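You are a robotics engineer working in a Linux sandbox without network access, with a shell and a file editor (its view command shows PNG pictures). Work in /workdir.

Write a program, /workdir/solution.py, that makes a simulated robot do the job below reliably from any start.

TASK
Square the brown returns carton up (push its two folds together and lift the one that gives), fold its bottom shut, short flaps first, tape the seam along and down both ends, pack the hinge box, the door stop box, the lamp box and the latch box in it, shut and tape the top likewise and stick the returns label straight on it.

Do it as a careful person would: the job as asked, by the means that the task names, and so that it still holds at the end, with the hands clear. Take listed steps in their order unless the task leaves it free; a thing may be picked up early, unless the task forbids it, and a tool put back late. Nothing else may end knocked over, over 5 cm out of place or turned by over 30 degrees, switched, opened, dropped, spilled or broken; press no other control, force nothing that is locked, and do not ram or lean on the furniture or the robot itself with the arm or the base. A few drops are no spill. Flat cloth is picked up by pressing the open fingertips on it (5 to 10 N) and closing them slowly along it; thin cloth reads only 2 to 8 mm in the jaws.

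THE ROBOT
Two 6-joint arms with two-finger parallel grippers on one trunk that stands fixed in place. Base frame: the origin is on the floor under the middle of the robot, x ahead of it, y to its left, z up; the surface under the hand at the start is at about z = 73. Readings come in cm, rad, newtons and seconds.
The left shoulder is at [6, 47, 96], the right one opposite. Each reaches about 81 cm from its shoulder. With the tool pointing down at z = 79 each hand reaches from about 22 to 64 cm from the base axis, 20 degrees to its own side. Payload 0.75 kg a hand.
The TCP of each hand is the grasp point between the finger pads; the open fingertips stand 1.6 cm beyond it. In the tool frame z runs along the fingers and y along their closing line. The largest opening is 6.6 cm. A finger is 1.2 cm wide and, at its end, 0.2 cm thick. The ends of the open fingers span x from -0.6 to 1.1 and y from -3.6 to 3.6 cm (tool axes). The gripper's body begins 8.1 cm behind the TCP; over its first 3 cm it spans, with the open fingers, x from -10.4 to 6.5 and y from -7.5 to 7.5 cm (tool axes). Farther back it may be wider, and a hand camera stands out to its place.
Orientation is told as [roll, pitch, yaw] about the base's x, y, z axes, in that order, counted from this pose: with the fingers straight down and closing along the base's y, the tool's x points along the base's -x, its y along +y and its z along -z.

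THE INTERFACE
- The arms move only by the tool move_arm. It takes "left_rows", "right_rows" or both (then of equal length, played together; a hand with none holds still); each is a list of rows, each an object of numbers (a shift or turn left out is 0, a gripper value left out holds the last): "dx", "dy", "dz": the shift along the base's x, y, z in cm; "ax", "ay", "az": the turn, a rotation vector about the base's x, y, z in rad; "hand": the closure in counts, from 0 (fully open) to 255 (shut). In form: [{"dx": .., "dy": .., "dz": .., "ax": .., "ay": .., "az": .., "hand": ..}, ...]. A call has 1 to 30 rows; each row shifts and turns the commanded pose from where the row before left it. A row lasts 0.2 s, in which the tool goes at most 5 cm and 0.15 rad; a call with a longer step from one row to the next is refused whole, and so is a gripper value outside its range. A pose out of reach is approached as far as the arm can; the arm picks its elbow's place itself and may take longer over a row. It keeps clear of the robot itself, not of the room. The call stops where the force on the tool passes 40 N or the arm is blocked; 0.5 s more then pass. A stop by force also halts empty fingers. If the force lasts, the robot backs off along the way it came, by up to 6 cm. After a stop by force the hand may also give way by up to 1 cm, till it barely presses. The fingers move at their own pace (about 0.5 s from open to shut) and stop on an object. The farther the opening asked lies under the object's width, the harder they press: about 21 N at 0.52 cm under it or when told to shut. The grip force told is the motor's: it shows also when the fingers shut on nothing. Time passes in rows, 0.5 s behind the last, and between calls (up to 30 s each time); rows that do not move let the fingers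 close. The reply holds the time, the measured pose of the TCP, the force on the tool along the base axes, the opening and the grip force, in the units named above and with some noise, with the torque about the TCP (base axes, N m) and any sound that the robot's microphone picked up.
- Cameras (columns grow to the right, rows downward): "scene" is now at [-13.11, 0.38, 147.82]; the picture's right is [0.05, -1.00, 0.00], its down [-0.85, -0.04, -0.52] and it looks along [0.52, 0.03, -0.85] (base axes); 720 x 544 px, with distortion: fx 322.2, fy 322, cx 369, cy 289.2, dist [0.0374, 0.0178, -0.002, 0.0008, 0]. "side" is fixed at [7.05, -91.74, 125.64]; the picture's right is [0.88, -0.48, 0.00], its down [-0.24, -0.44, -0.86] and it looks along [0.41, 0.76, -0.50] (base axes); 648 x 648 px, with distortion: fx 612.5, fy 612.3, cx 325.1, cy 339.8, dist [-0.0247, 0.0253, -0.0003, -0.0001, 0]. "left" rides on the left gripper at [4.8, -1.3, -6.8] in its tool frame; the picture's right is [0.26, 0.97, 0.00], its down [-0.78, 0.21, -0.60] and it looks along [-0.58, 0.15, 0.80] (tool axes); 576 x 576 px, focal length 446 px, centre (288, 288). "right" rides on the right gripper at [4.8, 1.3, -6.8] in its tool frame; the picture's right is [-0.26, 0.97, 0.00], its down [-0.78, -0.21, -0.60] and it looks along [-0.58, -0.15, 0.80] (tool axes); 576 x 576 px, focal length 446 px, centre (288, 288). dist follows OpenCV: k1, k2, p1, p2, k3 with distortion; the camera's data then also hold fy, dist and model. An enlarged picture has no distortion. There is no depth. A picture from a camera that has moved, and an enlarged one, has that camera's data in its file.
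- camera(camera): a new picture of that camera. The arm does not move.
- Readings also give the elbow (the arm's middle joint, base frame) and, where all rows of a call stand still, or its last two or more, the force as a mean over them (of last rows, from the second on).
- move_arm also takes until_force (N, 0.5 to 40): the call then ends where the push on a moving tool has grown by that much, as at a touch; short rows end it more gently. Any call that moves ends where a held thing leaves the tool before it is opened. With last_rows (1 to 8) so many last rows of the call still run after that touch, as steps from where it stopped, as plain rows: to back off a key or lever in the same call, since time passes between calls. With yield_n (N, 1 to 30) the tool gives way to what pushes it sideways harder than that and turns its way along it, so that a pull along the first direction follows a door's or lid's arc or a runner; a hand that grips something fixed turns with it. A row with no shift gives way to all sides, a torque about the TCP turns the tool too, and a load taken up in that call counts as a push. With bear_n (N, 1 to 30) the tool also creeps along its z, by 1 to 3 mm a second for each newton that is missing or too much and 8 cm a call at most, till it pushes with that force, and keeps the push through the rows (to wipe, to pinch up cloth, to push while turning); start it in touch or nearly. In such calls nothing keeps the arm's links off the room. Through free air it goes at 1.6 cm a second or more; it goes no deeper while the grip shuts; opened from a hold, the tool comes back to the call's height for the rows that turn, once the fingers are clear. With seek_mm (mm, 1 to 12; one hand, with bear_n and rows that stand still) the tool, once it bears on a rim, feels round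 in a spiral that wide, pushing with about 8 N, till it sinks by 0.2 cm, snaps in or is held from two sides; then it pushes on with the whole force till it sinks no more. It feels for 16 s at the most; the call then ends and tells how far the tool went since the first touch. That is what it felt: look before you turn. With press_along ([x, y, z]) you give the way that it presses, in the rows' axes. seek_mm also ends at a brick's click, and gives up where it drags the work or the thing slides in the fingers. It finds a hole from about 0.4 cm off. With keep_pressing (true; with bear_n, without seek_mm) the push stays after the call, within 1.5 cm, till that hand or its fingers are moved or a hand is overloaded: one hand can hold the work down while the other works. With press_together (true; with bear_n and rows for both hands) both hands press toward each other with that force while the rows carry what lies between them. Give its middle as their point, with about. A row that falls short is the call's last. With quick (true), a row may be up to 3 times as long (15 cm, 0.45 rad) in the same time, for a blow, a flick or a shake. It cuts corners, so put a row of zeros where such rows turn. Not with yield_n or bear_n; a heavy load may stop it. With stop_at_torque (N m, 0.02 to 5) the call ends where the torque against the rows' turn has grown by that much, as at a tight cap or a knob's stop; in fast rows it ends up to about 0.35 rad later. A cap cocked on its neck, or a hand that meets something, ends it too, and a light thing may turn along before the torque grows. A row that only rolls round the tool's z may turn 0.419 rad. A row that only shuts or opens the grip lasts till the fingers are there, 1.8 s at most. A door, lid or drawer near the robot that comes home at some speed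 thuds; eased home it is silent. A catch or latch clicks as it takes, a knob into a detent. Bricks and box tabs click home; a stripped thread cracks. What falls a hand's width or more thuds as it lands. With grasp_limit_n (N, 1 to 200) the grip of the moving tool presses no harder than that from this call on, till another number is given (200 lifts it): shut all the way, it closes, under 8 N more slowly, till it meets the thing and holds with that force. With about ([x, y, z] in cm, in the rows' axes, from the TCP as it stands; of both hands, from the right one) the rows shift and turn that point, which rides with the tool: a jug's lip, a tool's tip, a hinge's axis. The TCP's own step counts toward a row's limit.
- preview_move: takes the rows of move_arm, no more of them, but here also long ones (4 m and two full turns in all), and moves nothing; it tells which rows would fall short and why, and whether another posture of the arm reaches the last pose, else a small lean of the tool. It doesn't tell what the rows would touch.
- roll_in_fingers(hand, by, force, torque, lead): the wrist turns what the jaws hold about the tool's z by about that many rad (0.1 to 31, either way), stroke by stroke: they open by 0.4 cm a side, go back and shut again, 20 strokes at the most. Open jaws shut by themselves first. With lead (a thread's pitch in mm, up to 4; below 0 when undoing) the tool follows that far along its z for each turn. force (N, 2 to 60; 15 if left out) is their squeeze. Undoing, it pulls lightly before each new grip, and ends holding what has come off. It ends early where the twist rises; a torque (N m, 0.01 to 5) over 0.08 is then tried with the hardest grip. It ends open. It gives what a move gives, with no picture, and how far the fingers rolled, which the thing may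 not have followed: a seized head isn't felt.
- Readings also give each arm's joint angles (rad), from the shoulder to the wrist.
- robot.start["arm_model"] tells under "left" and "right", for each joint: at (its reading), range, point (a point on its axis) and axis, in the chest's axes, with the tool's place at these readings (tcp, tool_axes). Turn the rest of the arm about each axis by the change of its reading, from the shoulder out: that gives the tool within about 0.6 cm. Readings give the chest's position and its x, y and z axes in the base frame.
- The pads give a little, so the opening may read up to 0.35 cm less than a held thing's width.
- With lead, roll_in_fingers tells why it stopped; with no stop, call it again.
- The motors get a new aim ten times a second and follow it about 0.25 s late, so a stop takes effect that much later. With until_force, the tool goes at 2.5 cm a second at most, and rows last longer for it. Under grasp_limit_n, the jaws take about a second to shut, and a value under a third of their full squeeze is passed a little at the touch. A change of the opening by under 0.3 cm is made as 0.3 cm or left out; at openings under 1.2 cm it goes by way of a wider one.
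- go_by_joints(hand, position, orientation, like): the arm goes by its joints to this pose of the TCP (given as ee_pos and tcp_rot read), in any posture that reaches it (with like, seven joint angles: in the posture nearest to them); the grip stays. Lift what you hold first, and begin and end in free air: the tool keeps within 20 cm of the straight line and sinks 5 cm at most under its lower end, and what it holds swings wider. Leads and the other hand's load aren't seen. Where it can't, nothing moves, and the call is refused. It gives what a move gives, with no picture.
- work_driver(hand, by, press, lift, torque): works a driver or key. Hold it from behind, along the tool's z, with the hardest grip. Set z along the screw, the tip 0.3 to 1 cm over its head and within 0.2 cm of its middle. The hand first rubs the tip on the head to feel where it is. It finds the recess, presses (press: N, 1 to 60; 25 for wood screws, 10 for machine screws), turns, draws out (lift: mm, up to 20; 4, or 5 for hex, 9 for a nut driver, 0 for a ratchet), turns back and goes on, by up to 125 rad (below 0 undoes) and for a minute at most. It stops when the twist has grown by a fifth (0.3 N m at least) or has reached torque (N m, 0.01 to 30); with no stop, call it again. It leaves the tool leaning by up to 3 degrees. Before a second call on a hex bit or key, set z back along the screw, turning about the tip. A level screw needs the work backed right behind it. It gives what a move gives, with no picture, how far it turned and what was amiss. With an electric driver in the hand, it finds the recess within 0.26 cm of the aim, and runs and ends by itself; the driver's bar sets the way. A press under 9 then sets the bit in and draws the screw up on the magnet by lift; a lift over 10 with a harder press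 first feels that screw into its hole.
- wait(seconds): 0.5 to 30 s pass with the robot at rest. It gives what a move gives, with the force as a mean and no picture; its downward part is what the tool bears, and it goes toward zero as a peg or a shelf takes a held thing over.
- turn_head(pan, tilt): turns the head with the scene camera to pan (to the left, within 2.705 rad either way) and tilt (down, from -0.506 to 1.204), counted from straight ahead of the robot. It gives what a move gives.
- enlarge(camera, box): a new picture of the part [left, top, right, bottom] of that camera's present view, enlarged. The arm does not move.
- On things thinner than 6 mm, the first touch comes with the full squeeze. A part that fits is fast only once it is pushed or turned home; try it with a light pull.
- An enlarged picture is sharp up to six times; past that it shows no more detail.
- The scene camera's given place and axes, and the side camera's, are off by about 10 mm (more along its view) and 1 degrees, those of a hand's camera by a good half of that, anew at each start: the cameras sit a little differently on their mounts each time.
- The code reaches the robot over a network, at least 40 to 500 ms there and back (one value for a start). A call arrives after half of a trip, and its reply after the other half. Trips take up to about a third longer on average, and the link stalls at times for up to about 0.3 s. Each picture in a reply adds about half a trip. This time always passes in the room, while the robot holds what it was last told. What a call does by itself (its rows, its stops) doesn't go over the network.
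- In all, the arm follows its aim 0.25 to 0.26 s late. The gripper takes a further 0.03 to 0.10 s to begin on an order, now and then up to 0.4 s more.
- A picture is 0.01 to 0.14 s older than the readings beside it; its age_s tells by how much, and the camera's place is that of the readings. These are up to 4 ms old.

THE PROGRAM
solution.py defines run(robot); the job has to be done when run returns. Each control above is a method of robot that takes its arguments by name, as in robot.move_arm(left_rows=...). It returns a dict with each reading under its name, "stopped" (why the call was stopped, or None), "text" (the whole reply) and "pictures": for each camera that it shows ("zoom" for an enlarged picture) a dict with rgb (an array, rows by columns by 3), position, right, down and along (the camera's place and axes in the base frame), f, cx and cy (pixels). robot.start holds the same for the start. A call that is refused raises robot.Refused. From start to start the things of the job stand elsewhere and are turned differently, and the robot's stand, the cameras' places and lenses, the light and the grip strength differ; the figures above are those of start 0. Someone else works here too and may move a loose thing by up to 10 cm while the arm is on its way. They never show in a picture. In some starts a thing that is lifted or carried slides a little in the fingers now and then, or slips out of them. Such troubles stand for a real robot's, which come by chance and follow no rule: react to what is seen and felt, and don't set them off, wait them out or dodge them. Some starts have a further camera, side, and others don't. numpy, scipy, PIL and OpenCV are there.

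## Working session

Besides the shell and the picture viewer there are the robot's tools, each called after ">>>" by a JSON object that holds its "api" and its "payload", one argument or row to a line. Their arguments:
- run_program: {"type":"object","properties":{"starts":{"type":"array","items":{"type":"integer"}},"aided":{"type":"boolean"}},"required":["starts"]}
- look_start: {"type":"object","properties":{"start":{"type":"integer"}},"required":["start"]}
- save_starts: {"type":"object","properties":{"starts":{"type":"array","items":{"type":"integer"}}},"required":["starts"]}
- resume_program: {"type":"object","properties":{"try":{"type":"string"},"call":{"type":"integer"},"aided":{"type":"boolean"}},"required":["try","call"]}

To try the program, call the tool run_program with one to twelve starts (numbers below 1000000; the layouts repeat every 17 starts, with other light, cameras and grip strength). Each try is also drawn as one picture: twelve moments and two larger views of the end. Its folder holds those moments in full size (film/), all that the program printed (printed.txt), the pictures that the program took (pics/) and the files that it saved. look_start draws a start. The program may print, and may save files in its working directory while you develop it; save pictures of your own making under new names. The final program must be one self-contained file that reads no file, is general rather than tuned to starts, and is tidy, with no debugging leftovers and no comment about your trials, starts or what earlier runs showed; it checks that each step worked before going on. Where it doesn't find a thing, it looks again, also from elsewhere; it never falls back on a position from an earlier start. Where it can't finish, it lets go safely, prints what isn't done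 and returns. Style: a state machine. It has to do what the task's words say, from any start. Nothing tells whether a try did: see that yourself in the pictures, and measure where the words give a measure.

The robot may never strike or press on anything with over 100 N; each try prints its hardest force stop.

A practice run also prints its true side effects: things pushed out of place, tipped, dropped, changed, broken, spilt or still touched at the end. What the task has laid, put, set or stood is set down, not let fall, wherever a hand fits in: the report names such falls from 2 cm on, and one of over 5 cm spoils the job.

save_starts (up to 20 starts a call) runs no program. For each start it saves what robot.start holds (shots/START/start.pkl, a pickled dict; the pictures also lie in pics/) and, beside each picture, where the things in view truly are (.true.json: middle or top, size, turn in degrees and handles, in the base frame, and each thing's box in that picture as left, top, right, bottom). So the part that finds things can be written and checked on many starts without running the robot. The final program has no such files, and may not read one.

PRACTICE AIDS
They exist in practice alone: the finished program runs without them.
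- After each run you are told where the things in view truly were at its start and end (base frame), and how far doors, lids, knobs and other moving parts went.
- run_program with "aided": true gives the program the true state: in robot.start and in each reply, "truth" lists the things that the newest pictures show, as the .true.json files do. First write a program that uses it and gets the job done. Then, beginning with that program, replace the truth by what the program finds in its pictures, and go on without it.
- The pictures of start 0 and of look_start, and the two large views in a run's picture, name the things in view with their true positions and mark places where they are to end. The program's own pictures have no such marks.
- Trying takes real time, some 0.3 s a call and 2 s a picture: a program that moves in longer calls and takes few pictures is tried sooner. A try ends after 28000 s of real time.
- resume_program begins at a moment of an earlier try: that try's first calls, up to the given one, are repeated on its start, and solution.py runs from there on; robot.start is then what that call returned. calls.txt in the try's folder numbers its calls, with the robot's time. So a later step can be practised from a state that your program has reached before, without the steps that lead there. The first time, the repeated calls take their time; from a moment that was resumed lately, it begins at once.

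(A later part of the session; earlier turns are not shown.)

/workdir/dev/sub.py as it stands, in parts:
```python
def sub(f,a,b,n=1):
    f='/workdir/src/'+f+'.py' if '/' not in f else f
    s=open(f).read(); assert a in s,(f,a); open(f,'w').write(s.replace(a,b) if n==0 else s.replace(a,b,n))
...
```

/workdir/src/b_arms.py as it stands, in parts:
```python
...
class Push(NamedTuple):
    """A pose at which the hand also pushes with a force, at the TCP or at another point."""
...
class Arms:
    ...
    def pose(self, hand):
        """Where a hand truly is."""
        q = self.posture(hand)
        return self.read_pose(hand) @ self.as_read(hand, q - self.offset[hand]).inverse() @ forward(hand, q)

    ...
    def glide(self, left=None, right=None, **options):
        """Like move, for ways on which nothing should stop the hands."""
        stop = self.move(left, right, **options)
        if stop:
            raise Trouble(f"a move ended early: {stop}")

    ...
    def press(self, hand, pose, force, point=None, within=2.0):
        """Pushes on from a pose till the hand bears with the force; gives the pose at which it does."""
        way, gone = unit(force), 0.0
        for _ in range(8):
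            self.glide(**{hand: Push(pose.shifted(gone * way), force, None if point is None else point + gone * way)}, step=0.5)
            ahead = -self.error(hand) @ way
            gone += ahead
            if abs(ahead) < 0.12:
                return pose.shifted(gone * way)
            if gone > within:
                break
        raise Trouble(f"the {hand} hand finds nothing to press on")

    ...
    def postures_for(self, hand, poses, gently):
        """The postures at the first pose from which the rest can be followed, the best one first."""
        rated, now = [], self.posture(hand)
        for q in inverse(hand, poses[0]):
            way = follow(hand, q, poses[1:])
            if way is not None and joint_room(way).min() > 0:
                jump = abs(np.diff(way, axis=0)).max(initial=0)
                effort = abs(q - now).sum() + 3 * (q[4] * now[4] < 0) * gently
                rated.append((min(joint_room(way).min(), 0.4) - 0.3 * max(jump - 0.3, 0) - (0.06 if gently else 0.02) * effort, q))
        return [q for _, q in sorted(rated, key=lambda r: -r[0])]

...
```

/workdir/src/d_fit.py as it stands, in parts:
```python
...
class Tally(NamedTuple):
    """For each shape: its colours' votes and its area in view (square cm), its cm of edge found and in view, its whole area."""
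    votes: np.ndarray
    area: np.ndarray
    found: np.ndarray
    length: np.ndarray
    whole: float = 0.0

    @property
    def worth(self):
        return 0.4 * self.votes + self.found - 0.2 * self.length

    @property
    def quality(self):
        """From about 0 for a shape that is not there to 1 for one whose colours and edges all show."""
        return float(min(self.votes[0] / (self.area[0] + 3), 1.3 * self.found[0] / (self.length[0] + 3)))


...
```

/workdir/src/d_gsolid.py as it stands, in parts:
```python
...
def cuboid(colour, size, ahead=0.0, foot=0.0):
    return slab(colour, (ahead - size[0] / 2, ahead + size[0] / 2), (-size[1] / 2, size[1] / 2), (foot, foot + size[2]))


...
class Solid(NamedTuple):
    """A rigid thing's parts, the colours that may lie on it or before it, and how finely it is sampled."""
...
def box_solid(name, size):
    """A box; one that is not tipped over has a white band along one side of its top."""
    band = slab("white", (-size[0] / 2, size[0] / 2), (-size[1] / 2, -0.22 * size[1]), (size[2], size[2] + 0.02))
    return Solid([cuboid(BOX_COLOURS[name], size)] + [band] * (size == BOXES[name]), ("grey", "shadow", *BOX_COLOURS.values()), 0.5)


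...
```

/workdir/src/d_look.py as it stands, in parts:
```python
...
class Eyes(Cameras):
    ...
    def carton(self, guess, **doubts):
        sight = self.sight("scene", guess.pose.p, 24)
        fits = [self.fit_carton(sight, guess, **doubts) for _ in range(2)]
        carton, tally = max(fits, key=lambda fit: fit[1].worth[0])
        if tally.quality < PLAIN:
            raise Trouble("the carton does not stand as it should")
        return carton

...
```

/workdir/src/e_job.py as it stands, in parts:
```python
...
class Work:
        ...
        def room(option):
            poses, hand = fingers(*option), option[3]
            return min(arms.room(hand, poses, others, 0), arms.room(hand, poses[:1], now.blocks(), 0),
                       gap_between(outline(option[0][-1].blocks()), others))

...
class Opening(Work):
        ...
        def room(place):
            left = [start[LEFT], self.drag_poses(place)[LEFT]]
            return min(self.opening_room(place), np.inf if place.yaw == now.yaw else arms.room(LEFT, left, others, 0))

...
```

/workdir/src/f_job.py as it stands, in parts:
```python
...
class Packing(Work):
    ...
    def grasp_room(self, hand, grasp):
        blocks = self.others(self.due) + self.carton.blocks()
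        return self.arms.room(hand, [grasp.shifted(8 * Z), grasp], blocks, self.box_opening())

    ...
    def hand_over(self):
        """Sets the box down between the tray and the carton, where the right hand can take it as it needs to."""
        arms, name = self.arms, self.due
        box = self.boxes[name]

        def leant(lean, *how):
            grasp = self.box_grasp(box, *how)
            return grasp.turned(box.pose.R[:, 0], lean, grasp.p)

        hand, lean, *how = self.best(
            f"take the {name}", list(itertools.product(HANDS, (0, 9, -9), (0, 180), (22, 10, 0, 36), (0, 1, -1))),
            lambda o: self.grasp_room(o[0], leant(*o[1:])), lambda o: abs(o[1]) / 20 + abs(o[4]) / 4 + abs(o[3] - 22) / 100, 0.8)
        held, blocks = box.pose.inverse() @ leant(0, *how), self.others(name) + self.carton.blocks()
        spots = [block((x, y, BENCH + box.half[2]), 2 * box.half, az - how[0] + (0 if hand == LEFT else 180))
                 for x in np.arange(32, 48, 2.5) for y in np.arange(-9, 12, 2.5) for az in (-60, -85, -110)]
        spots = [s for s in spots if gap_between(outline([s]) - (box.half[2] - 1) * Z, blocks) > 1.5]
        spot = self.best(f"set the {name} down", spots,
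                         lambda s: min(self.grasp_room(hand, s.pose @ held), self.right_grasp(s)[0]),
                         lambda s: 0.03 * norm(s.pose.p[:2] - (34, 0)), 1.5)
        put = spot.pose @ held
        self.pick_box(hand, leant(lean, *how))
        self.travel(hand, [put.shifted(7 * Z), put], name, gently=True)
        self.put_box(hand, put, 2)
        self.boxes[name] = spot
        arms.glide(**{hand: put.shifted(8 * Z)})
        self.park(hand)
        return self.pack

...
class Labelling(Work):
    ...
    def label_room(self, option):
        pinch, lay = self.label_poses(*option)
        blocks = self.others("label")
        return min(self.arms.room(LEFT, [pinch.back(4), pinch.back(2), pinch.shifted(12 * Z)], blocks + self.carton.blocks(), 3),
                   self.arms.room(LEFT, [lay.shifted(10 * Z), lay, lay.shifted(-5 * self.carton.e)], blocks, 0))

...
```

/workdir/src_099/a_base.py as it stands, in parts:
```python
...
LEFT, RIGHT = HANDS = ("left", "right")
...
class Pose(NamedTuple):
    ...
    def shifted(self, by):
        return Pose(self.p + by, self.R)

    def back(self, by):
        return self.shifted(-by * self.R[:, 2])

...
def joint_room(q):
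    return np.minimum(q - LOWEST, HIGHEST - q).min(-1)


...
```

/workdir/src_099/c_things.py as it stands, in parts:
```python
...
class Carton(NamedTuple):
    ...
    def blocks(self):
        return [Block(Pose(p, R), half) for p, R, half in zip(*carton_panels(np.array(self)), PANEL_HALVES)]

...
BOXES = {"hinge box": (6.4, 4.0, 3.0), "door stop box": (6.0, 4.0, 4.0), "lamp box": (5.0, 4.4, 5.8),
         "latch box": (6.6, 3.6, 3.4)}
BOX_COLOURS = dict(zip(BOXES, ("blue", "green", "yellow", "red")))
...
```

```bash
cd /workdir && cat > /tmp/t1.py <<'EOF'
exec(open('/workdir/dev/sub.py').read())
sub('b_arms',"""            self.glide(**{hand: Push(pose.shifted(gone * way), force, None if point is None else point + gone * way)}, step=0.5)
""","""            shift = gone * way
            self.glide(**{hand: Push(pose.shifted(shift), force, None if point is None else point + shift)}, step=0.5)
""")
sub('b_arms',"""                rated.append((min(joint_room(way).min(), 0.4) - 0.3 * max(jump - 0.3, 0) - (0.06 if gently else 0.02) * effort, q))
""","""                cost = 0.3 * max(jump - 0.3, 0) + (0.06 if gently else 0.02) * effort
                rated.append((min(joint_room(way).min(), 0.4) - cost, q))
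""")
sub('d_fit','''"""For each shape: its colours' votes and its area in view (square cm), its cm of edge found and in view, its whole area."""''',
 '''"""For each shape: its colours' votes, its area in view, its cm of edge found and in view, its whole area."""''')
sub('d_gsolid',"""    return Solid([cuboid(BOX_COLOURS[name], size)] + [band] * (size == BOXES[name]), ("grey", "shadow", *BOX_COLOURS.values()), 0.5)
""","""    parts = [cuboid(BOX_COLOURS[name], size)] + [band] * (size == BOXES[name])
    return Solid(parts, ("grey", "shadow", *BOX_COLOURS.values()), 0.5)
""")
sub('f_job',"""            lambda o: self.grasp_room(o[0], leant(*o[1:])), lambda o: abs(o[1]) / 20 + abs(o[4]) / 4 + abs(o[3] - 22) / 100, 0.8)
""","""            lambda o: self.grasp_room(o[0], leant(*o[1:])),
            lambda o: abs(o[1]) / 20 + abs(o[4]) / 4 + abs(o[3] - 22) / 100, 0.8)
""")
sub('f_job',"""        return min(self.arms.room(LEFT, [pinch.back(4), pinch.back(2), pinch.shifted(12 * Z)], blocks + self.carton.blocks(), 3),
""","""        peeling = [pinch.back(4), pinch.back(2), pinch.shifted(12 * Z)]
        return min(self.arms.room(LEFT, peeling, blocks + self.carton.blocks(), 3),
""")
EOF
python3 /tmp/t1.py; sed -n 100,112p src/d_gsolid.py; cat src/d_look.py
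```

```text
            self.votes[colour] = {sigma: blur(np.dstack([(2 * shade - 1) * sure, sure]), sigma) for sigma in SIGMAS}

    def looks(self, pose, spacing):
        return appearance(self.parts, pose.local(self.view.pose.p), spacing)

    def cover(self, spots, places, turns, spacing, sigma):
        return sum(sample(self.votes[colour][sigma], self.view.pixels(places[:, None] + points @ np.swapaxes(turns, -1, -2))).sum(1)
                   for colour, points in spots.items()).T * spacing ** 2

    def tally(self, looks, places, turns, sigma):
        (points, steps, spots), into = looks, np.swapaxes(turns, -1, -2)
        return Tally(*self.cover(spots, places, turns, self.spacing, sigma),
                     *self.support(places[:, None] + points @ into, steps @ into, 1, sigma),


# ---------------------------------------------------------------- the eyes

GLANCES = (HEAD, (-0.65, 0.95), (0.35, 0.95))
ON_BENCH, PLAIN = (1, 1, 0, 0, 0, 6), 0.33
HALF_TURN, FULL_TURN = range(-180, 0, 15), range(-180, 180, 15)
AS_IT_IS = (Pose(np.zeros(3), np.eye(3)),)
EITHER_WAY = [Pose(aside * Y, turn(Z, angle)) for angle in (0, 180) for aside in (0, 1.1, -1.1)]


def anywhere(places):
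    return True


class Eyes(Cameras):
    """Finds the things of the job in the pictures."""

    def __init__(self, arms):
        super().__init__(arms)
        self.card, self.overviews, self.screen = 0.11, {}, None

    def sight(self, camera, middle=None, radius=None, loads=True):
        """A new picture; the arms may be in the way, and so may the carton while it is set as a screen."""
        view = self.picture(camera) if camera in HANDS else self.close_up(middle, radius)
        balls = [arm_balls(hand, self.arms.posture(hand), self.arms.carried(hand) if loads else
                           hand_balls(hand, self.arms.opening(hand))) for hand in HANDS]
        return Sight(view, self.tints[camera], self.card, [np.concatenate(part) for part in zip(*balls)], self.screen)

    def overview(self, glance):
        """Pictures of the whole bench, or of one end of it, which serve till something has moved."""
        self.turn_head(*glance)
        now = self.arms.reply["t"]
        if now not in self.overviews:
            ys = (-52, -15, 22) if glance == HEAD else (-65, -30) if glance[0] < 0 else (15, 50)
            self.overviews = {now: [self.sight("scene", (45, y, BENCH), 29) for y in ys]}
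        return self.overviews[now]

    def examine(self, solid, guess, doubts=ON_BENCH, camera="scene", pivot=None, starts=AS_IT_IS):
        """A close look at a thing where it is thought to be: its pose and its tally."""
        low, high = solid.corners.min(0), solid.corners.max(0)
        sight = self.sight(camera, guess.at((low + high) / 2), norm(high - low) / 2 + 3, loads=False)
        fit, pivot = SolidFit(sight, solid, self.rng), (low + high) / 2 if pivot is None else pivot
        return max((fit.refine(guess @ start, doubts, pivot) for start in starts), key=lambda found: found[1].worth[0])

    def candidates(self, solids, height, yaws, plausible=anywhere):
        """Where a thing may be, the likelier places first: from the head, turned three ways, and from the hands."""
        for camera, glance in [("scene", glance) for glance in GLANCES] + [(hand, HEAD) for hand in HANDS]:
            found = []
            for solid, sight in itertools.product(solids, [self.sight(camera)] if camera in HANDS else self.overview(glance)):
                fit = SolidFit(sight, solid, self.rng)
                found += [(*fit.refine(pose, ON_BENCH, solid.corners.mean(0)), solid)
                          for pose in fit.search(height, yaws, plausible)]
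            found.sort(key=lambda f: -f[1].worth[0])
            for pose, _, solid in [f for f in found if f[1].quality > 0.15][:4]:
                for viewpoint in dict.fromkeys([("scene", HEAD), (camera, glance)]):
                    self.turn_head(*viewpoint[1])
                    yield pose, solid, viewpoint[0]

    def find(self, name, solids, height, yaws, near=None, plausible=anywhere, carton=None, starts=AS_IT_IS):
        """Looks for a thing where it was, and then everywhere; gives its pose and the shape that it has."""
        self.screen = carton
        try:
            for guess, solid, camera in itertools.chain([(near, solids[0], "scene")] * (near is not None),
                                                        self.candidates(solids, height, yaws, plausible)):
                pose, tally = self.examine(solid, guess, camera=camera, starts=starts)
                stayed = near is not None and norm(pose.p - near.p) < 0.8
                if tally.quality > (0.6 if guess is near and not stayed else PLAIN) and tally.area[0] > (0.15 if stayed else 0.5) * tally.whole:
                    return pose, solid
        finally:
            self.screen = None
            self.turn_head(*HEAD)
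        raise Trouble(f"the {name} is nowhere to be seen")

    def gun(self, near, carton):
        return self.find("tape gun", [GUN_SOLID], BENCH + GUN_HEIGHT, FULL_TURN, near, lambda places: places[:, 1] < 10, carton)[0]

    def held_gun(self, guess, droop):
        """The gun in the fingers, between whose pads it may have slid and turned."""
        pose, tally = self.examine(GUN_SOLID, guess, (0.12 * droop, 0.25, 0.12 * droop, 1.5, droop, 2.5), pivot=GUN_HELD.p)
        if tally.quality < 0.2 and tally.area[0] > 60:
            raise Trouble("the tape gun does not sit in the fingers as it should")
        return pose if tally.quality > PLAIN and tally.area[0] > 45 else guess

    def label(self, near, carton):
        pose = self.find("label", [FEEDER_SOLID], BENCH + FEEDER[2], FULL_TURN, near, carton=carton)[0]
        return self.loose_label(pose, (0.5, 0.5, 0, 0, 0, 2)) or pose

    def loose_label(self, guess, doubts=(1.5, 1.5, 0, 0, 0, 6)):
        """The label where it lies or is held, or None if it is not about there."""
        pose, tally = self.examine(LABEL_SOLID, guess, doubts)
        return pose if tally.quality > 0.25 and tally.votes[0] > 12 else None

    def tray(self, near):
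        """The tray where it was, unless it plainly stands elsewhere; the boxes and the carton may hide most of it."""
        pose, tally = self.examine(TRAY_SOLID, near)
        if tally.quality < 0.2 or norm(pose.p - near.p) > 1.2:
            for guess, _, camera in self.candidates([TRAY_SOLID], BENCH, HALF_TURN, lambda places: norm(places - near.p) < 15):
                pose, tally = self.examine(TRAY_SOLID, guess, camera=camera)
                if tally.quality > PLAIN and tally.area[0] > 0.4 * tally.whole:
                    near = pose
                    break
            self.turn_head(*HEAD)
        return near

    def box(self, name, near, tray, carton, gun):
        """A box on the bench or in the tray, but not in the carton or on the tape gun; it may have tipped over."""
        a, b, c = size = BOXES[name] if near is None else tuple(2 * near.half)
        sizes = [size] + ([] if near is None else [(max(a, c), min(a, c), b), (max(b, c), min(b, c), a)])
        foot = None if near is None else near.pose.shifted(-near.half[2] * Z)
        solids = [box_solid(name, size) for size in sizes]
        elsewhere = gun_blocks(gun) + [standing(Pose(level(carton.pose.p, BENCH), turn(Z, carton.yaw)), (LONG, WIDE, 9))]
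        foot, solid = self.find(name, solids, BENCH + TRAY_FLOOR, FULL_TURN, foot,
                                lambda places: clearances(places + 2 * Z, elsewhere) > 1, carton, EITHER_WAY)
        in_tray = tray is None or gap_between(foot.p + 0.5 * Z, [standing(tray, TRAY)]) < 0
        ray = foot.p - self.lens.pose.p
        foot = foot.shifted(ray / ray[2] * (BENCH + TRAY_FLOOR * in_tray - foot.p[2]))
        return standing(foot, sizes[[s is solid for s in solids].index(True)])

    def box_below(self, hand, name, box):
        """The box as a hand's camera sees it from close above, or None if it is not about there."""
        size = tuple(2 * box.half)
        foot, tally = self.examine(box_solid(name, size), box.pose.shifted(-box.half[2] * Z), camera=hand)
        return standing(foot, size) if tally.quality > 0.25 else None

    def contents(self, carton):
        """The boxes that the right hand's camera sees in the open carton."""
        sight = self.sight(RIGHT)
        grid = np.moveaxis(np.mgrid[-11.5:12:0.5, -8:8.5:0.5, -2:-1][..., 0], 0, -1)
        pixels = sight.view.pixels(carton.pose.at(grid))
        return [name for name, colour in BOX_COLOURS.items() if sample(sight.shades[colour], pixels).sum() / 4 > 3]

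    def fit_carton(self, sight, guess, place=2.0, yaw=5.0, corner=2.0, roll=0.0, flaps=8.0):
        flaps *= guess.corner > 18 or abs(guess.roll) < 45
        short = flaps * (min(guess.near, guess.far) < 35)
        doubts = np.array([place, place, yaw, roll, corner, flaps, flaps, short, short, 0, 0, 0, 0])
        return CartonFit(sight, self.rng).refine(guess, doubts)

    def carton(self, guess, **doubts):
        sight = self.sight("scene", guess.pose.p, 24)
        fits = [self.fit_carton(sight, guess, **doubts) for _ in range(2)]
        carton, tally = max(fits, key=lambda fit: fit[1].worth[0])
        if tally.quality < PLAIN:
            raise Trouble("the carton does not stand as it should")
        return carton

    def find_flat_carton(self):
        """Finds the flat carton, and notes the hue of its card."""
        pose = self.find("carton", [FLAT_SOLID], BENCH, HALF_TURN)[0]
        sight = self.sight("scene", pose.p, 27)
        grid = np.moveaxis(np.mgrid[-16:17, -10:11, 0:1][..., 0], 0, -1)
        self.card = float(np.median(sample(sight.hues[..., 0], sight.view.pixels(pose.at(grid)))))
        return self.carton(Carton(*pose.p[:2], wrap(azimuth(pose.R[:, 0]) + 90, 180) - 90, **FLAT))

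    def carton_anyhow(self, guess, rolls, may_spring):
        """The carton wherever it has got to, also if it has fallen over or its flaps have sprung back."""
        def best(sight, guesses):
            fits = [self.fit_carton(sight, c, 4, 15, 10 if may_spring else 2, 0, 25 * may_spring) for c in guesses]
            return max(fits, key=lambda fit: fit[1].worth[0] - 4 * unlikeliness(np.subtract(fit[0], guess)[3:9], 25))

        shapes = [guess.but(roll=roll) for roll in rolls]
        if may_spring:
            sprung = ((0, 0, 0), (0, 0, 50), (0, 55, 90), (55, 55, 90))
            shapes += [guess.but(roll=0, near=a, far=b, left=c, right=c) for a, b, c in sprung]
        if guess.corner < 80:
            shapes += [guess.but(roll=90, corner=a, near=0, far=0) for a in (2, 15)]
        carton, tally = best(self.sight("scene", guess.pose.p, 27), shapes)
        for pose, *_ in self.candidates([HEAP_SOLID], BENCH, HALF_TURN) if tally.quality < 0.5 else ():
            place = Carton(*pose.p[:2], wrap(azimuth(pose.R[:, 0]) + 60, 180) - 60)
            turned = place.but(yaw=wrap(place.yaw + 150, 180) - 60)
            carton, tally = best(self.sight("scene", pose.p + 7 * Z, 27), [c.at_place_of(p) for c in shapes for p in (place, turned)])
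            if tally.quality > 0.45:
                break
        self.turn_head(*HEAD)
        if tally.quality < 0.45:
            raise Trouble("the carton is nowhere to be seen")
        return carton

    def tape_shows(self, sight, carton, stations):
        """How far the colour at each station (s, z) of the seam differs from that of the card on both sides of it."""
        across = np.array([-1.5, -0.8, 0.8, 1.5, -6, -5, -4, 4, 5, 6])
        points = carton.lid.at([[(s, t, z) for t in across] for s, z in stations])
        seen = sample(blur(sight.hues, 1), sight.view.pixels(points))
        return norm((np.median(seen[:, :4], 1) - np.median(seen[:, 4:], 1)) * (1, 0.4, 0.1))

    def taped_end(self, carton):
        return self.tape_shows(self.sight(RIGHT), carton, [(LONG / 2 + CARD, z) for z in (-1, -3, -5)]).min() > 0.045

    def taped_seam(self, carton):
        stations = [(-LONG / 2 - CARD, z) for z in (-1, -3, -5)] + [(s, CARD) for s in range(-11, 12, 2)]
        return self.tape_shows(self.sight("scene", carton.pose.p, 20), carton, stations).min() > 0.045
```

```bash
cd /workdir && cat src/e_job.py | sed -n 1,400p
```

```text
# ---------------------------------------------------------------- the job

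FLAT = dict(roll=90, corner=2)
PINCH_X = 45.0
BOTTOM, TURNING, PACKING, TOP, LABELLING = range(5)


class Work:
    """What all steps share: the arms, the eyes, and what is known of the things."""

    def __init__(self, robot):
        self.arms = Arms(robot)
        self.eyes = Eyes(self.arms)
        self.mishaps = Trouble, robot.Refused, ValueError, IndexError, cv2.error
        self.carton = self.gun = self.gun_home = self.board = self.tray = self.label = None
        self.label_grasp = self.box_taken = None
        self.held = GUN_HELD.inverse()
        self.boxes, self.packed = {}, []
        self.stage, self.troubles = BOTTOM, 0
        self.squeeze, self.overbend, self.spread, self.lean, self.bearing = 20, 129, 15, 3.5, 0
        self.gun_in_place, self.taped, self.label_off = True, False, False

    @property
    def home(self):
        """Where the carton is worked on: clear of the tape gun, and out of the boxes' way or in both hands' reach."""
        y = max(-28 if self.stage == PACKING else -22, self.gun_home.at(ROLL)[1] + 20.5)
        return Carton(38.5, y, -57 if self.stage == PACKING else min(-55 + 1.8 * (y + 22), -47))

    @property
    def at_open_end(self):
        """The state that works on the standing carton while its flaps are up."""
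        return self.pack if self.stage == PACKING else self.fold_short_flaps

    def others(self, *without):
        """The blocks of everything on the bench but the carton."""
        blocks = [box for name, box in self.boxes.items() if name not in without]
        blocks += [standing(self.tray, TRAY)] + [self.board] * ("board" not in without)
        blocks += feeder_blocks(self.label)[:1 if "label" in without else 2]
        return blocks + ([] if self.gun is None or "gun" in without else gun_blocks(self.gun))

    def travel(self, hand, poses, *without, gently=False):
        self.arms.travel(hand, poses, self.others(*without) + self.carton.blocks(), gently)

    def park(self, *hands):
        for hand in hands or HANDS:
            if norm(self.arms.pose(hand).p - PARK[hand].p) > 3:
                self.travel(hand, PARK[hand])

    def look(self, **doubts):
        if self.taped or self.stage in (TURNING, LABELLING):
            doubts.update(flaps=0, corner=1)
        self.carton = self.eyes.carton(self.carton, **doubts)
        return self.carton

    def find_gun(self):
        """The gun's home is where it was first seen, or where someone else has put it since."""
        self.gun = self.eyes.gun(self.gun, self.carton)
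        if self.gun_home is None or self.gun_in_place and norm(self.gun.p - self.gun_home.p) > 3.5:
            self.gun_home = self.gun

    def find_box(self, name):
        self.boxes[name] = self.eyes.box(name, self.boxes.get(name), self.tray, self.carton, self.gun)
        return self.boxes[name]

    def is_skewed(self, below=85.5):
        return self.stage == BOTTOM and self.carton.corner < below

    def unmoved(self):
        """Makes sure that nobody has moved the carton while the arms were on their way."""
        before = self.carton
        if not self.look(place=5, yaw=10).lies_at(before, 1.0, 5):
            raise Trouble("the carton has been moved")

    def best(self, what, options, room, cost=lambda option: 0, enough=2.0):
        """The option that leaves the most room, up to enough, for the least cost."""
        worth, choice, gap = -np.inf, None, -np.inf
        for option in sorted(options, key=cost):
            if enough - cost(option) <= worth:
                break
            left = room(option)
            if min(left, enough) - cost(option) > worth:
                worth, choice, gap = min(left, enough) - cost(option), option, left
        if gap < -0.8:
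            raise Trouble(f"there is no room to {what}")
        return choice

    def shove(self, goal):
        """Pushes the standing carton toward a place, with the fingertips on one of its walls."""
        arms, now, others = self.arms, self.carton, self.others()

        def fingers(way, side, along, hand, skew, tilt):
            walls = [c.wall(side) for c in way]
            poses = [tip(w.at((along, 1.5, 0.6)), tool(azimuth(-w.R[:, 2]) + skew, tilt)) for w in walls]
            return [poses[0].shifted(3 * walls[0].R[:, 2])] + poses

        def room(option):
            poses, hand = fingers(*option), option[3]
            return min(arms.room(hand, poses, others, 0), arms.room(hand, poses[:1], now.blocks(), 0),
                       gap_between(outline(option[0][-1].blocks()), others))

        def cost(option):
            end = option[0][-1]
            return 0.5 * np.hypot(end.x - goal.x, end.y - goal.y) + 0.17 * abs(end.yaw - goal.yaw) + abs(option[4]) / 90

        pushes = [(now.pushed(side, along, distance), side, along) for side in range(4)
                  for along in np.linspace(-0.4, 0.4, 9) * SPAN[side] for distance in (2, 4, 6, 8, 10, 12)]
        option = self.best("push the carton", [(*push, *how) for push in pushes for how in
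                                               itertools.product(HANDS[::-1], (0, 40, -40), (35, 55))], room, cost, 1.5)
        poses, hand = fingers(*option), option[3]
        arms.grip(hand, 0)
        self.travel(hand, poses)
        self.unmoved()
        arms.glide(**{hand: poses[1:]}, step=1)
        arms.glide(**{hand: poses[-1].back(4)})
        self.carton = option[0][-1]
        self.park(hand)


class Opening(Work):
    """From the flat carton to a square tube that stands with its bottom flaps up."""

    def fold_poses(self, carton):
        """The left fingertips as a stop at the left fold, and the right ones beside the right fold."""
        middle = level(carton.pose.p, BENCH) - 2 * carton.m
        return (tip(middle - 21.4 * carton.e, tool(carton.yaw + 10, 28, 90)),
                tip(middle + 22.1 * carton.e + 0.2 * Z, tool(carton.yaw + 180, 9, 180)))

    def opening_room(self, carton):
        stop, pusher = self.fold_poses(carton)
        others = self.others("board")
        return min(self.arms.room(LEFT, [stop.shifted(2 * carton.e), stop], others, 0),
                   self.arms.room(RIGHT, [pusher], others), gap_between(outline(carton.blocks()), others))

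    def drag_poses(self, carton):
        """Fingertips on the flat carton: the left ones near its left corner, the right ones beyond its middle."""
        middle = level(carton.pose.p, BENCH + 1.0)
        return {LEFT: tip(middle - 16 * carton.e - 9 * carton.m, tool(carton.yaw + 25, 12)),
                RIGHT: tip(middle + 3 * carton.e, tool(carton.yaw + 120, 4))}

    def drag_flat(self):
        """Draws the flat carton to where both hands get at its folds; it takes two hands to turn it."""
        arms, now = self.arms, self.look(place=5, yaw=10)
        start, others = self.drag_poses(now), self.others()

        def room(place):
            left = [start[LEFT], self.drag_poses(place)[LEFT]]
            return min(self.opening_room(place), np.inf if place.yaw == now.yaw else arms.room(LEFT, left, others, 0))

        places = [now.but(x=x, y=y, yaw=yaw) for x in np.arange(PINCH_X, 35, -2) for y in np.arange(-36, -2, 1.5)
                  for yaw in (now.yaw, -90)[:1 + (abs(now.yaw + 90) > 4)]]
        goal = self.best("open the carton", places, room,
                         lambda c: 0.07 * (PINCH_X - c.x) + 0.02 * abs(c.yaw + 90) + 0.02 * abs(c.y - now.y), 1.8)
        if room(now) > min(room(goal), 1.6) - 0.5 or now.lies_at(goal, 0.7, 3):
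            return self.open_up
        end = self.drag_poses(goal)
        if goal.yaw == now.yaw:
            del start[LEFT]
        for hand in start:
            arms.grip(hand, 0)
            self.travel(hand, [start[hand].shifted(5 * Z), start[hand], end[hand]])
        self.unmoved()
        arms.reach(**{hand: pose.shifted(0.8 * Z) for hand, pose in start.items()})
        height = {hand: arms.press(hand, pose, -8 * Z).p[2] for hand, pose in start.items()}
        arms.glide(**{h: Push(Pose(level(end[h].p, height[h]), end[h].R), -9 * Z)
                      for h in start}, step=1, twist=0.04)
        arms.glide(**{hand: arms.pose(hand).shifted(6 * Z) for hand in start})
        self.carton = goal
        self.park()
        return self.drag_flat

    def open_up(self):
        """Pushes the two folds together and lifts the right one, which gives."""
        arms, carton = self.arms, self.carton
        stop, pusher = self.fold_poses(carton)
        e = carton.e
        arms.grip(LEFT, 0)
        arms.grip(RIGHT, JAW)
        self.travel(LEFT, [stop.shifted(9 * Z), stop, stop.shifted(2 * e)])
        self.travel(RIGHT, [pusher.shifted(9 * Z), pusher, pusher.shifted(-13 * e + 16 * Z)])
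        self.unmoved()
        arms.reach(left=stop.shifted(0.8 * Z), right=pusher.shifted(0.8 * Z))
        stop = arms.press(LEFT, stop, -4 * Z)
        pusher = arms.press(RIGHT, pusher, -4 * Z).shifted(0.3 * Z)
        arms.glide(right=pusher.shifted(0.5 * Z))
        arms.reach(right=pusher, tolerance=0.1)
        arms.glide(left=Push(stop, -5 * Z + 4 * e), right=pusher.shifted(-2 * e), step=0.5)
        squeeze, self.squeeze = -self.squeeze * e, min(self.squeeze + 3, 26)
        pusher = arms.press(RIGHT, pusher.shifted(-2 * e), squeeze, within=4)
        swing = [pusher.shifted(WIDE * ((cos(a) - 1) * e + sin(a) * Z)) for a in range(80)]
        arms.glide(right=[Push(swing[a], squeeze) for a in (3, 6, 10, 14)], step=0.3)
        arms.glide(right=[Push(swing[a], squeeze * max(0, 1 - (a - 14) / 24)) for a in range(20, 45, 6)], step=1)
        if arms.error(RIGHT) @ e > -2:
            arms.glide(right=swing[50:75:6], step=1)
            arms.glide(right=[swing[a].shifted((74 - a) / 22 * e) for a in range(66, 10, -8)], step=1.5)
        else:
            arms.glide(right=[Push(swing[a], -5 * e) for a in (26, 14, 2)] + [swing[2].shifted(2 * e)], step=1)
        arms.glide(left=stop.shifted(-0.5 * e + 10 * Z), right=swing[18].shifted(3 * e + 9 * Z))
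        self.carton = carton.but(corner=15)
        self.park()
        if self.look(place=2, yaw=5, corner=12).corner < 10:
            raise Trouble("the carton has not opened")
        return self.push_out

    def raised_edge(self, carton):
        """The point on the free edge of the far flap that lies abreast of the carton's middle."""
        flap = carton.flap(FAR)
        return flap.at((flap.local(carton.pose.p)[0], FLAP / 2, 0))

    def push_out(self):
        """Pushes the half-open carton away from the platform, so that the hand fits in between."""
        now = self.carton
        goal = now.but(x=PINCH_X + 0.5, y=now.y + (PINCH_X - now.x) * now.m[1])
        if now.x > PINCH_X - 1.1:
            return self.stand_up
        start, end = (tip(self.raised_edge(c) + 1.5 * c.e - 1.1 * c.m - 1.5 * Z, tool(c.yaw + 90, 0))
                      for c in (now, goal))
        start = start.shifted(-1.2 * now.m)
        self.arms.grip(RIGHT, JAW)
        self.travel(RIGHT, [start.shifted(6 * Z), start, end])
        self.arms.reach(right=[start, end], step=1, twist=0.04)
        self.arms.glide(right=[end.shifted(-now.m), end.shifted(-now.m + 7 * Z)])
        self.carton = goal
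        self.park(RIGHT)
        self.look(place=3, yaw=8, corner=5)
        return self.push_out

    def flap_pinch(self, carton, along, tilt, side=FAR):
        """The right hand holding a long flap of the standing carton from above."""
        return Pose(carton.flap(side).at((along, 2.9, 0)), tool(carton.yaw + 90, tilt, -90))

    def stand_up_way(self, stood, skew):
        """The right hand's way under the far flap, up with the carton and down to where it stands."""
        carton = self.carton
        edge, m = self.raised_edge(carton), carton.m
        R, skewed = tool(carton.yaw + 90, 40, -90), turn(Y, skew)
        under = [tip(edge + ahead * m + up * Z, R @ skewed, -np.sign(R[2, 1])) for ahead, up in
                 ((-1.2, 6), (-1.2, -1.1), (1.8, -3.3), (2.5, 1.6))]
        hanging = Pose(level(carton.pose.p, 103) - 1.3 * m, tool(carton.yaw + 90, 5, -90) @ skewed)
        rise = [(under[-1].toward(hanging, f), sin(75 * f) / sin(75)) for f in np.linspace(0.2, 1, 5)]
        rise = [Pose(level(pose.p, under[-1].p[2] + share * (103 - under[-1].p[2])), pose.R) for pose, share in rise]
        down = self.flap_pinch(stood, carton.wall(FAR).local(edge)[0], -10)
        return under, rise, [Pose(down.p, down.R @ skewed)]

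    def stand_up(self):
        """Pinches the far flap, lifts the carton by it and stands it on its top flaps."""
        arms, stood = self.arms, self.home.but(corner=26, far=-12)
        skew = self.best("take the far flap", (0, 15, 28), lambda s: 6 * arms.leeway(RIGHT, sum(self.stand_up_way(stood, s), [])),
                         lambda s: s / 80)
        under, rise, (down,) = self.stand_up_way(stood, skew)
        arms.grip(RIGHT, JAW)
        self.travel(RIGHT, under + rise + [down])
        self.unmoved()
        arms.glide(right=under[1:3], step=1.5)
        arms.glide(right=under[3], step=1)
        if not 0.05 < arms.grip(RIGHT, 0) < 1.5:
            raise Trouble("the far flap is not in the fingers")
        arms.glide(right=rise, step=1.5, twist=0.06)
        arms.glide(right=[down.shifted(3.5 * Z), down], step=1, twist=0.05)
        self.carton = stood
        if abs(self.look(place=3, yaw=10, corner=12, roll=12).roll) > 30:
            raise Trouble("the carton does not stand")
        arms.grip(RIGHT, 2.5)
        arms.reach(right=self.flap_pinch(self.look(place=2, yaw=5, corner=6, roll=8, flaps=10), 2, -3), step=1)
        return self.pinch_far_flap

    def wall_push(self, carton, how, gap=0.0):
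        """The shut left fingers on the left wall."""
        wall, (skew, tilt, roll) = carton.wall(LEFT_END), how
        R = tool(carton.yaw + (carton.corner - 100) / 2 + skew, tilt, roll)
        return Push(tip(wall.at((-3, 2.8, 0.5 + gap)), R), -3 * wall.R[:, 2] * (gap <= 0))

    def take_far_flap(self):
        arms, carton = self.arms, self.carton
        pinch = self.flap_pinch(carton, 2, 3)
        way = [raised(RIGHT, pinch, 5), pinch, self.flap_pinch(carton.at_place_of(self.home), 2, 0)]
        if not arms.postures_for(RIGHT, way, False):
            self.shove(carton.at_place_of(self.home))
            return self.at_open_end
        arms.grip(RIGHT, 4)
        self.travel(RIGHT, way)
        self.unmoved()
        arms.reach(right=pinch)
        return self.pinch_far_flap

    def pinch_far_flap(self):
        if self.arms.grip(RIGHT, 0) < 0.05:
            raise Trouble("the far flap is not in the fingers")
        return self.square_up

    def push_left_wall(self, along):
        """Pushes the left wall past square, further each time, while the right hand holds the far flap."""
        arms, now, others = self.arms, self.carton, self.others()
        way = [now.but(corner=a) for a in np.linspace(now.corner, self.overbend, 9)]
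        after = now.but(corner=np.clip(self.overbend - 45, now.corner, 90))

        def poses(how):
            return ([self.wall_push(now, how, 5).pose] + [self.wall_push(c, how).pose for c in way]
                    + [self.wall_push(after, how, gap).pose for gap in (1, 5)])

        how = self.best("push the left wall", list(itertools.product((0, -12, 12, -25), (60, 50, 70), (90, -90))),
                        lambda h: arms.room(LEFT, poses(h), others, 0), lambda h: abs(h[0]) / 40 + abs(h[1] - 60) / 50, 1.2)
        arms.grip(LEFT, 0)
        self.travel(LEFT, poses(how))
        arms.glide(left=self.wall_push(now, how, 1).pose)
        arms.glide([self.wall_push(c, how) for c in way], [self.flap_pinch(c, along, -2) for c in way], step=1.2)
        arms.glide(poses(how)[-2:], self.flap_pinch(after, along, -2), step=1.2)
        self.carton = after

    def square_up(self):
        """Draws the carton to its place by the far flap, squares it and lets go to see how it stays."""
        arms = self.arms
        along = self.carton.wall(FAR).local(arms.pose(RIGHT).p)[0]
        self.carton = self.carton.but(roll=0, far=-5).at_place_of(self.home)
        arms.glide(right=self.flap_pinch(self.carton, along, -2), step=1, twist=0.05)
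        skewed = self.is_skewed()
        if skewed:
            self.push_left_wall(along)
        arms.grip(RIGHT, 3)
        arms.wait(2.5)
        carton = self.look(place=3, yaw=8, corner=18 if skewed else 4, flaps=8)
        self.overbend += skewed * np.clip(0.85 * (91 - carton.corner), 0, 15)
        if self.is_skewed() or not carton.lies_at(self.home, 1.5, 4):
            arms.reach(right=self.flap_pinch(carton, 2, -3), step=1)
            return self.pinch_far_flap
        arms.rise(RIGHT, 6)
        self.park()
        return self.at_open_end


class Shutting(Work):
    """Folds the flaps at the upper end; the left hand ends up holding them down."""

    def spread_flap(self):
        """Bends a long flap outward that leans in, where it bars the way of the boxes and of the short flaps."""
        arms, carton = self.arms, self.carton
        angle, self.spread = -self.spread, min(self.spread + 5, 30)
        side, bent = (NEAR, carton.but(near=angle)) if carton.near > carton.far else (FAR, carton.but(far=angle))
        pinch, out = self.flap_pinch(carton, 0, 0, side), self.flap_pinch(bent, 0, -0.8 * angle if side == NEAR else 0.4 * angle, side)
        arms.grip(RIGHT, 4)
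        self.travel(RIGHT, [raised(RIGHT, pinch, 5), pinch, out])
        self.unmoved()
        arms.reach(right=pinch)
        if arms.grip(RIGHT, 0) < 0.05:
            raise Trouble("the long flap is not in the fingers")
        arms.glide(right=[Push(pinch, -8 * Z), Push(out, -8 * Z)], step=0.4, rest=4)
        arms.grip(RIGHT, 4)
        arms.rise(RIGHT, 6)
        self.carton = bent.toward(carton, 0.4)
        self.park(RIGHT)
        return self.at_open_end

    def edge_press(self, hand, angle):
        """A hand's fingers with their lower edges on the free edge of its short flap."""
        flap = self.carton.but(**{hand: angle}).flap(LEFT_END if hand == LEFT else RIGHT_END)
        R = tool(self.carton.yaw, 56) if hand == LEFT else tool(self.carton.yaw + 180, 50)
        return placing((1.16, 0, 0.1), flap.at((0, FLAP / 2, 0)), R)

    def fold_short_flaps(self):
        """Presses each short flap over by its edge, as a push on its face would only slide the carton away."""
        arms, carton = self.arms, self.look(place=5, yaw=10, corner=5, flaps=25)
        if not carton.lies_at(self.home, 2.8, 8) or self.is_skewed(83):
            self.park()
            return self.take_far_flap
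        creased = min(carton.left, carton.right) > 30
        if max(carton.near, carton.far) > (8 if creased else self.lean):
            return self.spread_flap
        if creased:
            return self.hold_left_flap
        hand, now = (RIGHT, carton.right) if carton.right <= 30 else (LEFT, carton.left)
        start = self.edge_press(hand, now)
        way = [a for a in np.linspace(now, 92, 12)[1:] if a < 60 or reaches(hand, self.edge_press(hand, a))]
        arms.grip(hand, JAW)
        self.travel(hand, [start.shifted(4 * Z), start, self.edge_press(hand, way[-1])])
        self.unmoved()
        arms.reach(**{hand: start.shifted(0.8 * Z)})
        lower = arms.press(hand, start, -7 * Z).p - start.p
        if arms.move(**{hand: [Push(self.edge_press(hand, a).shifted(lower), -(7 + a / 50) * Z) for a in way]},
                     step=0.7, until_force=25):
            self.lean -= 2
            raise Trouble(f"the {hand} flap does not give")
        arms.glide(**{hand: [self.edge_press(hand, a).shifted(up * Z) for a, up in ((60, 1.5), (40, 2), (25, 5))]})
        self.carton = carton.but(**{hand: 50})
        return self.fold_short_flaps

    def left_finger(self, s, t, z):
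        """The open left hand with its near fingertip at t across the lid and its far one at s along it.

        It points askew to the carton, which keeps the wrist from being straight.
        """
        skew = np.clip(-39 - self.carton.yaw, 0, 32)
        return tip(self.carton.lid.at((s + JAW * sin(skew), t, z)), tool(self.carton.yaw + skew, 58), -1)

    def cage(self, angle, t=-10.2, down=0.0, inward=0.0):
        """One left finger on the left flap, and the other one outside the near wall."""
        carton = self.carton.but(left=angle)
        s, _, z = carton.lid.local(carton.flap(LEFT_END).at((0, 0.4, 0.6)))
        pose = tip(carton.lid.at((s, t, z)), tool(carton.yaw, 52), -1)
        return Push(pose, inward * carton.m - down * Z, pose.at((0, 2, 1.6)))
```

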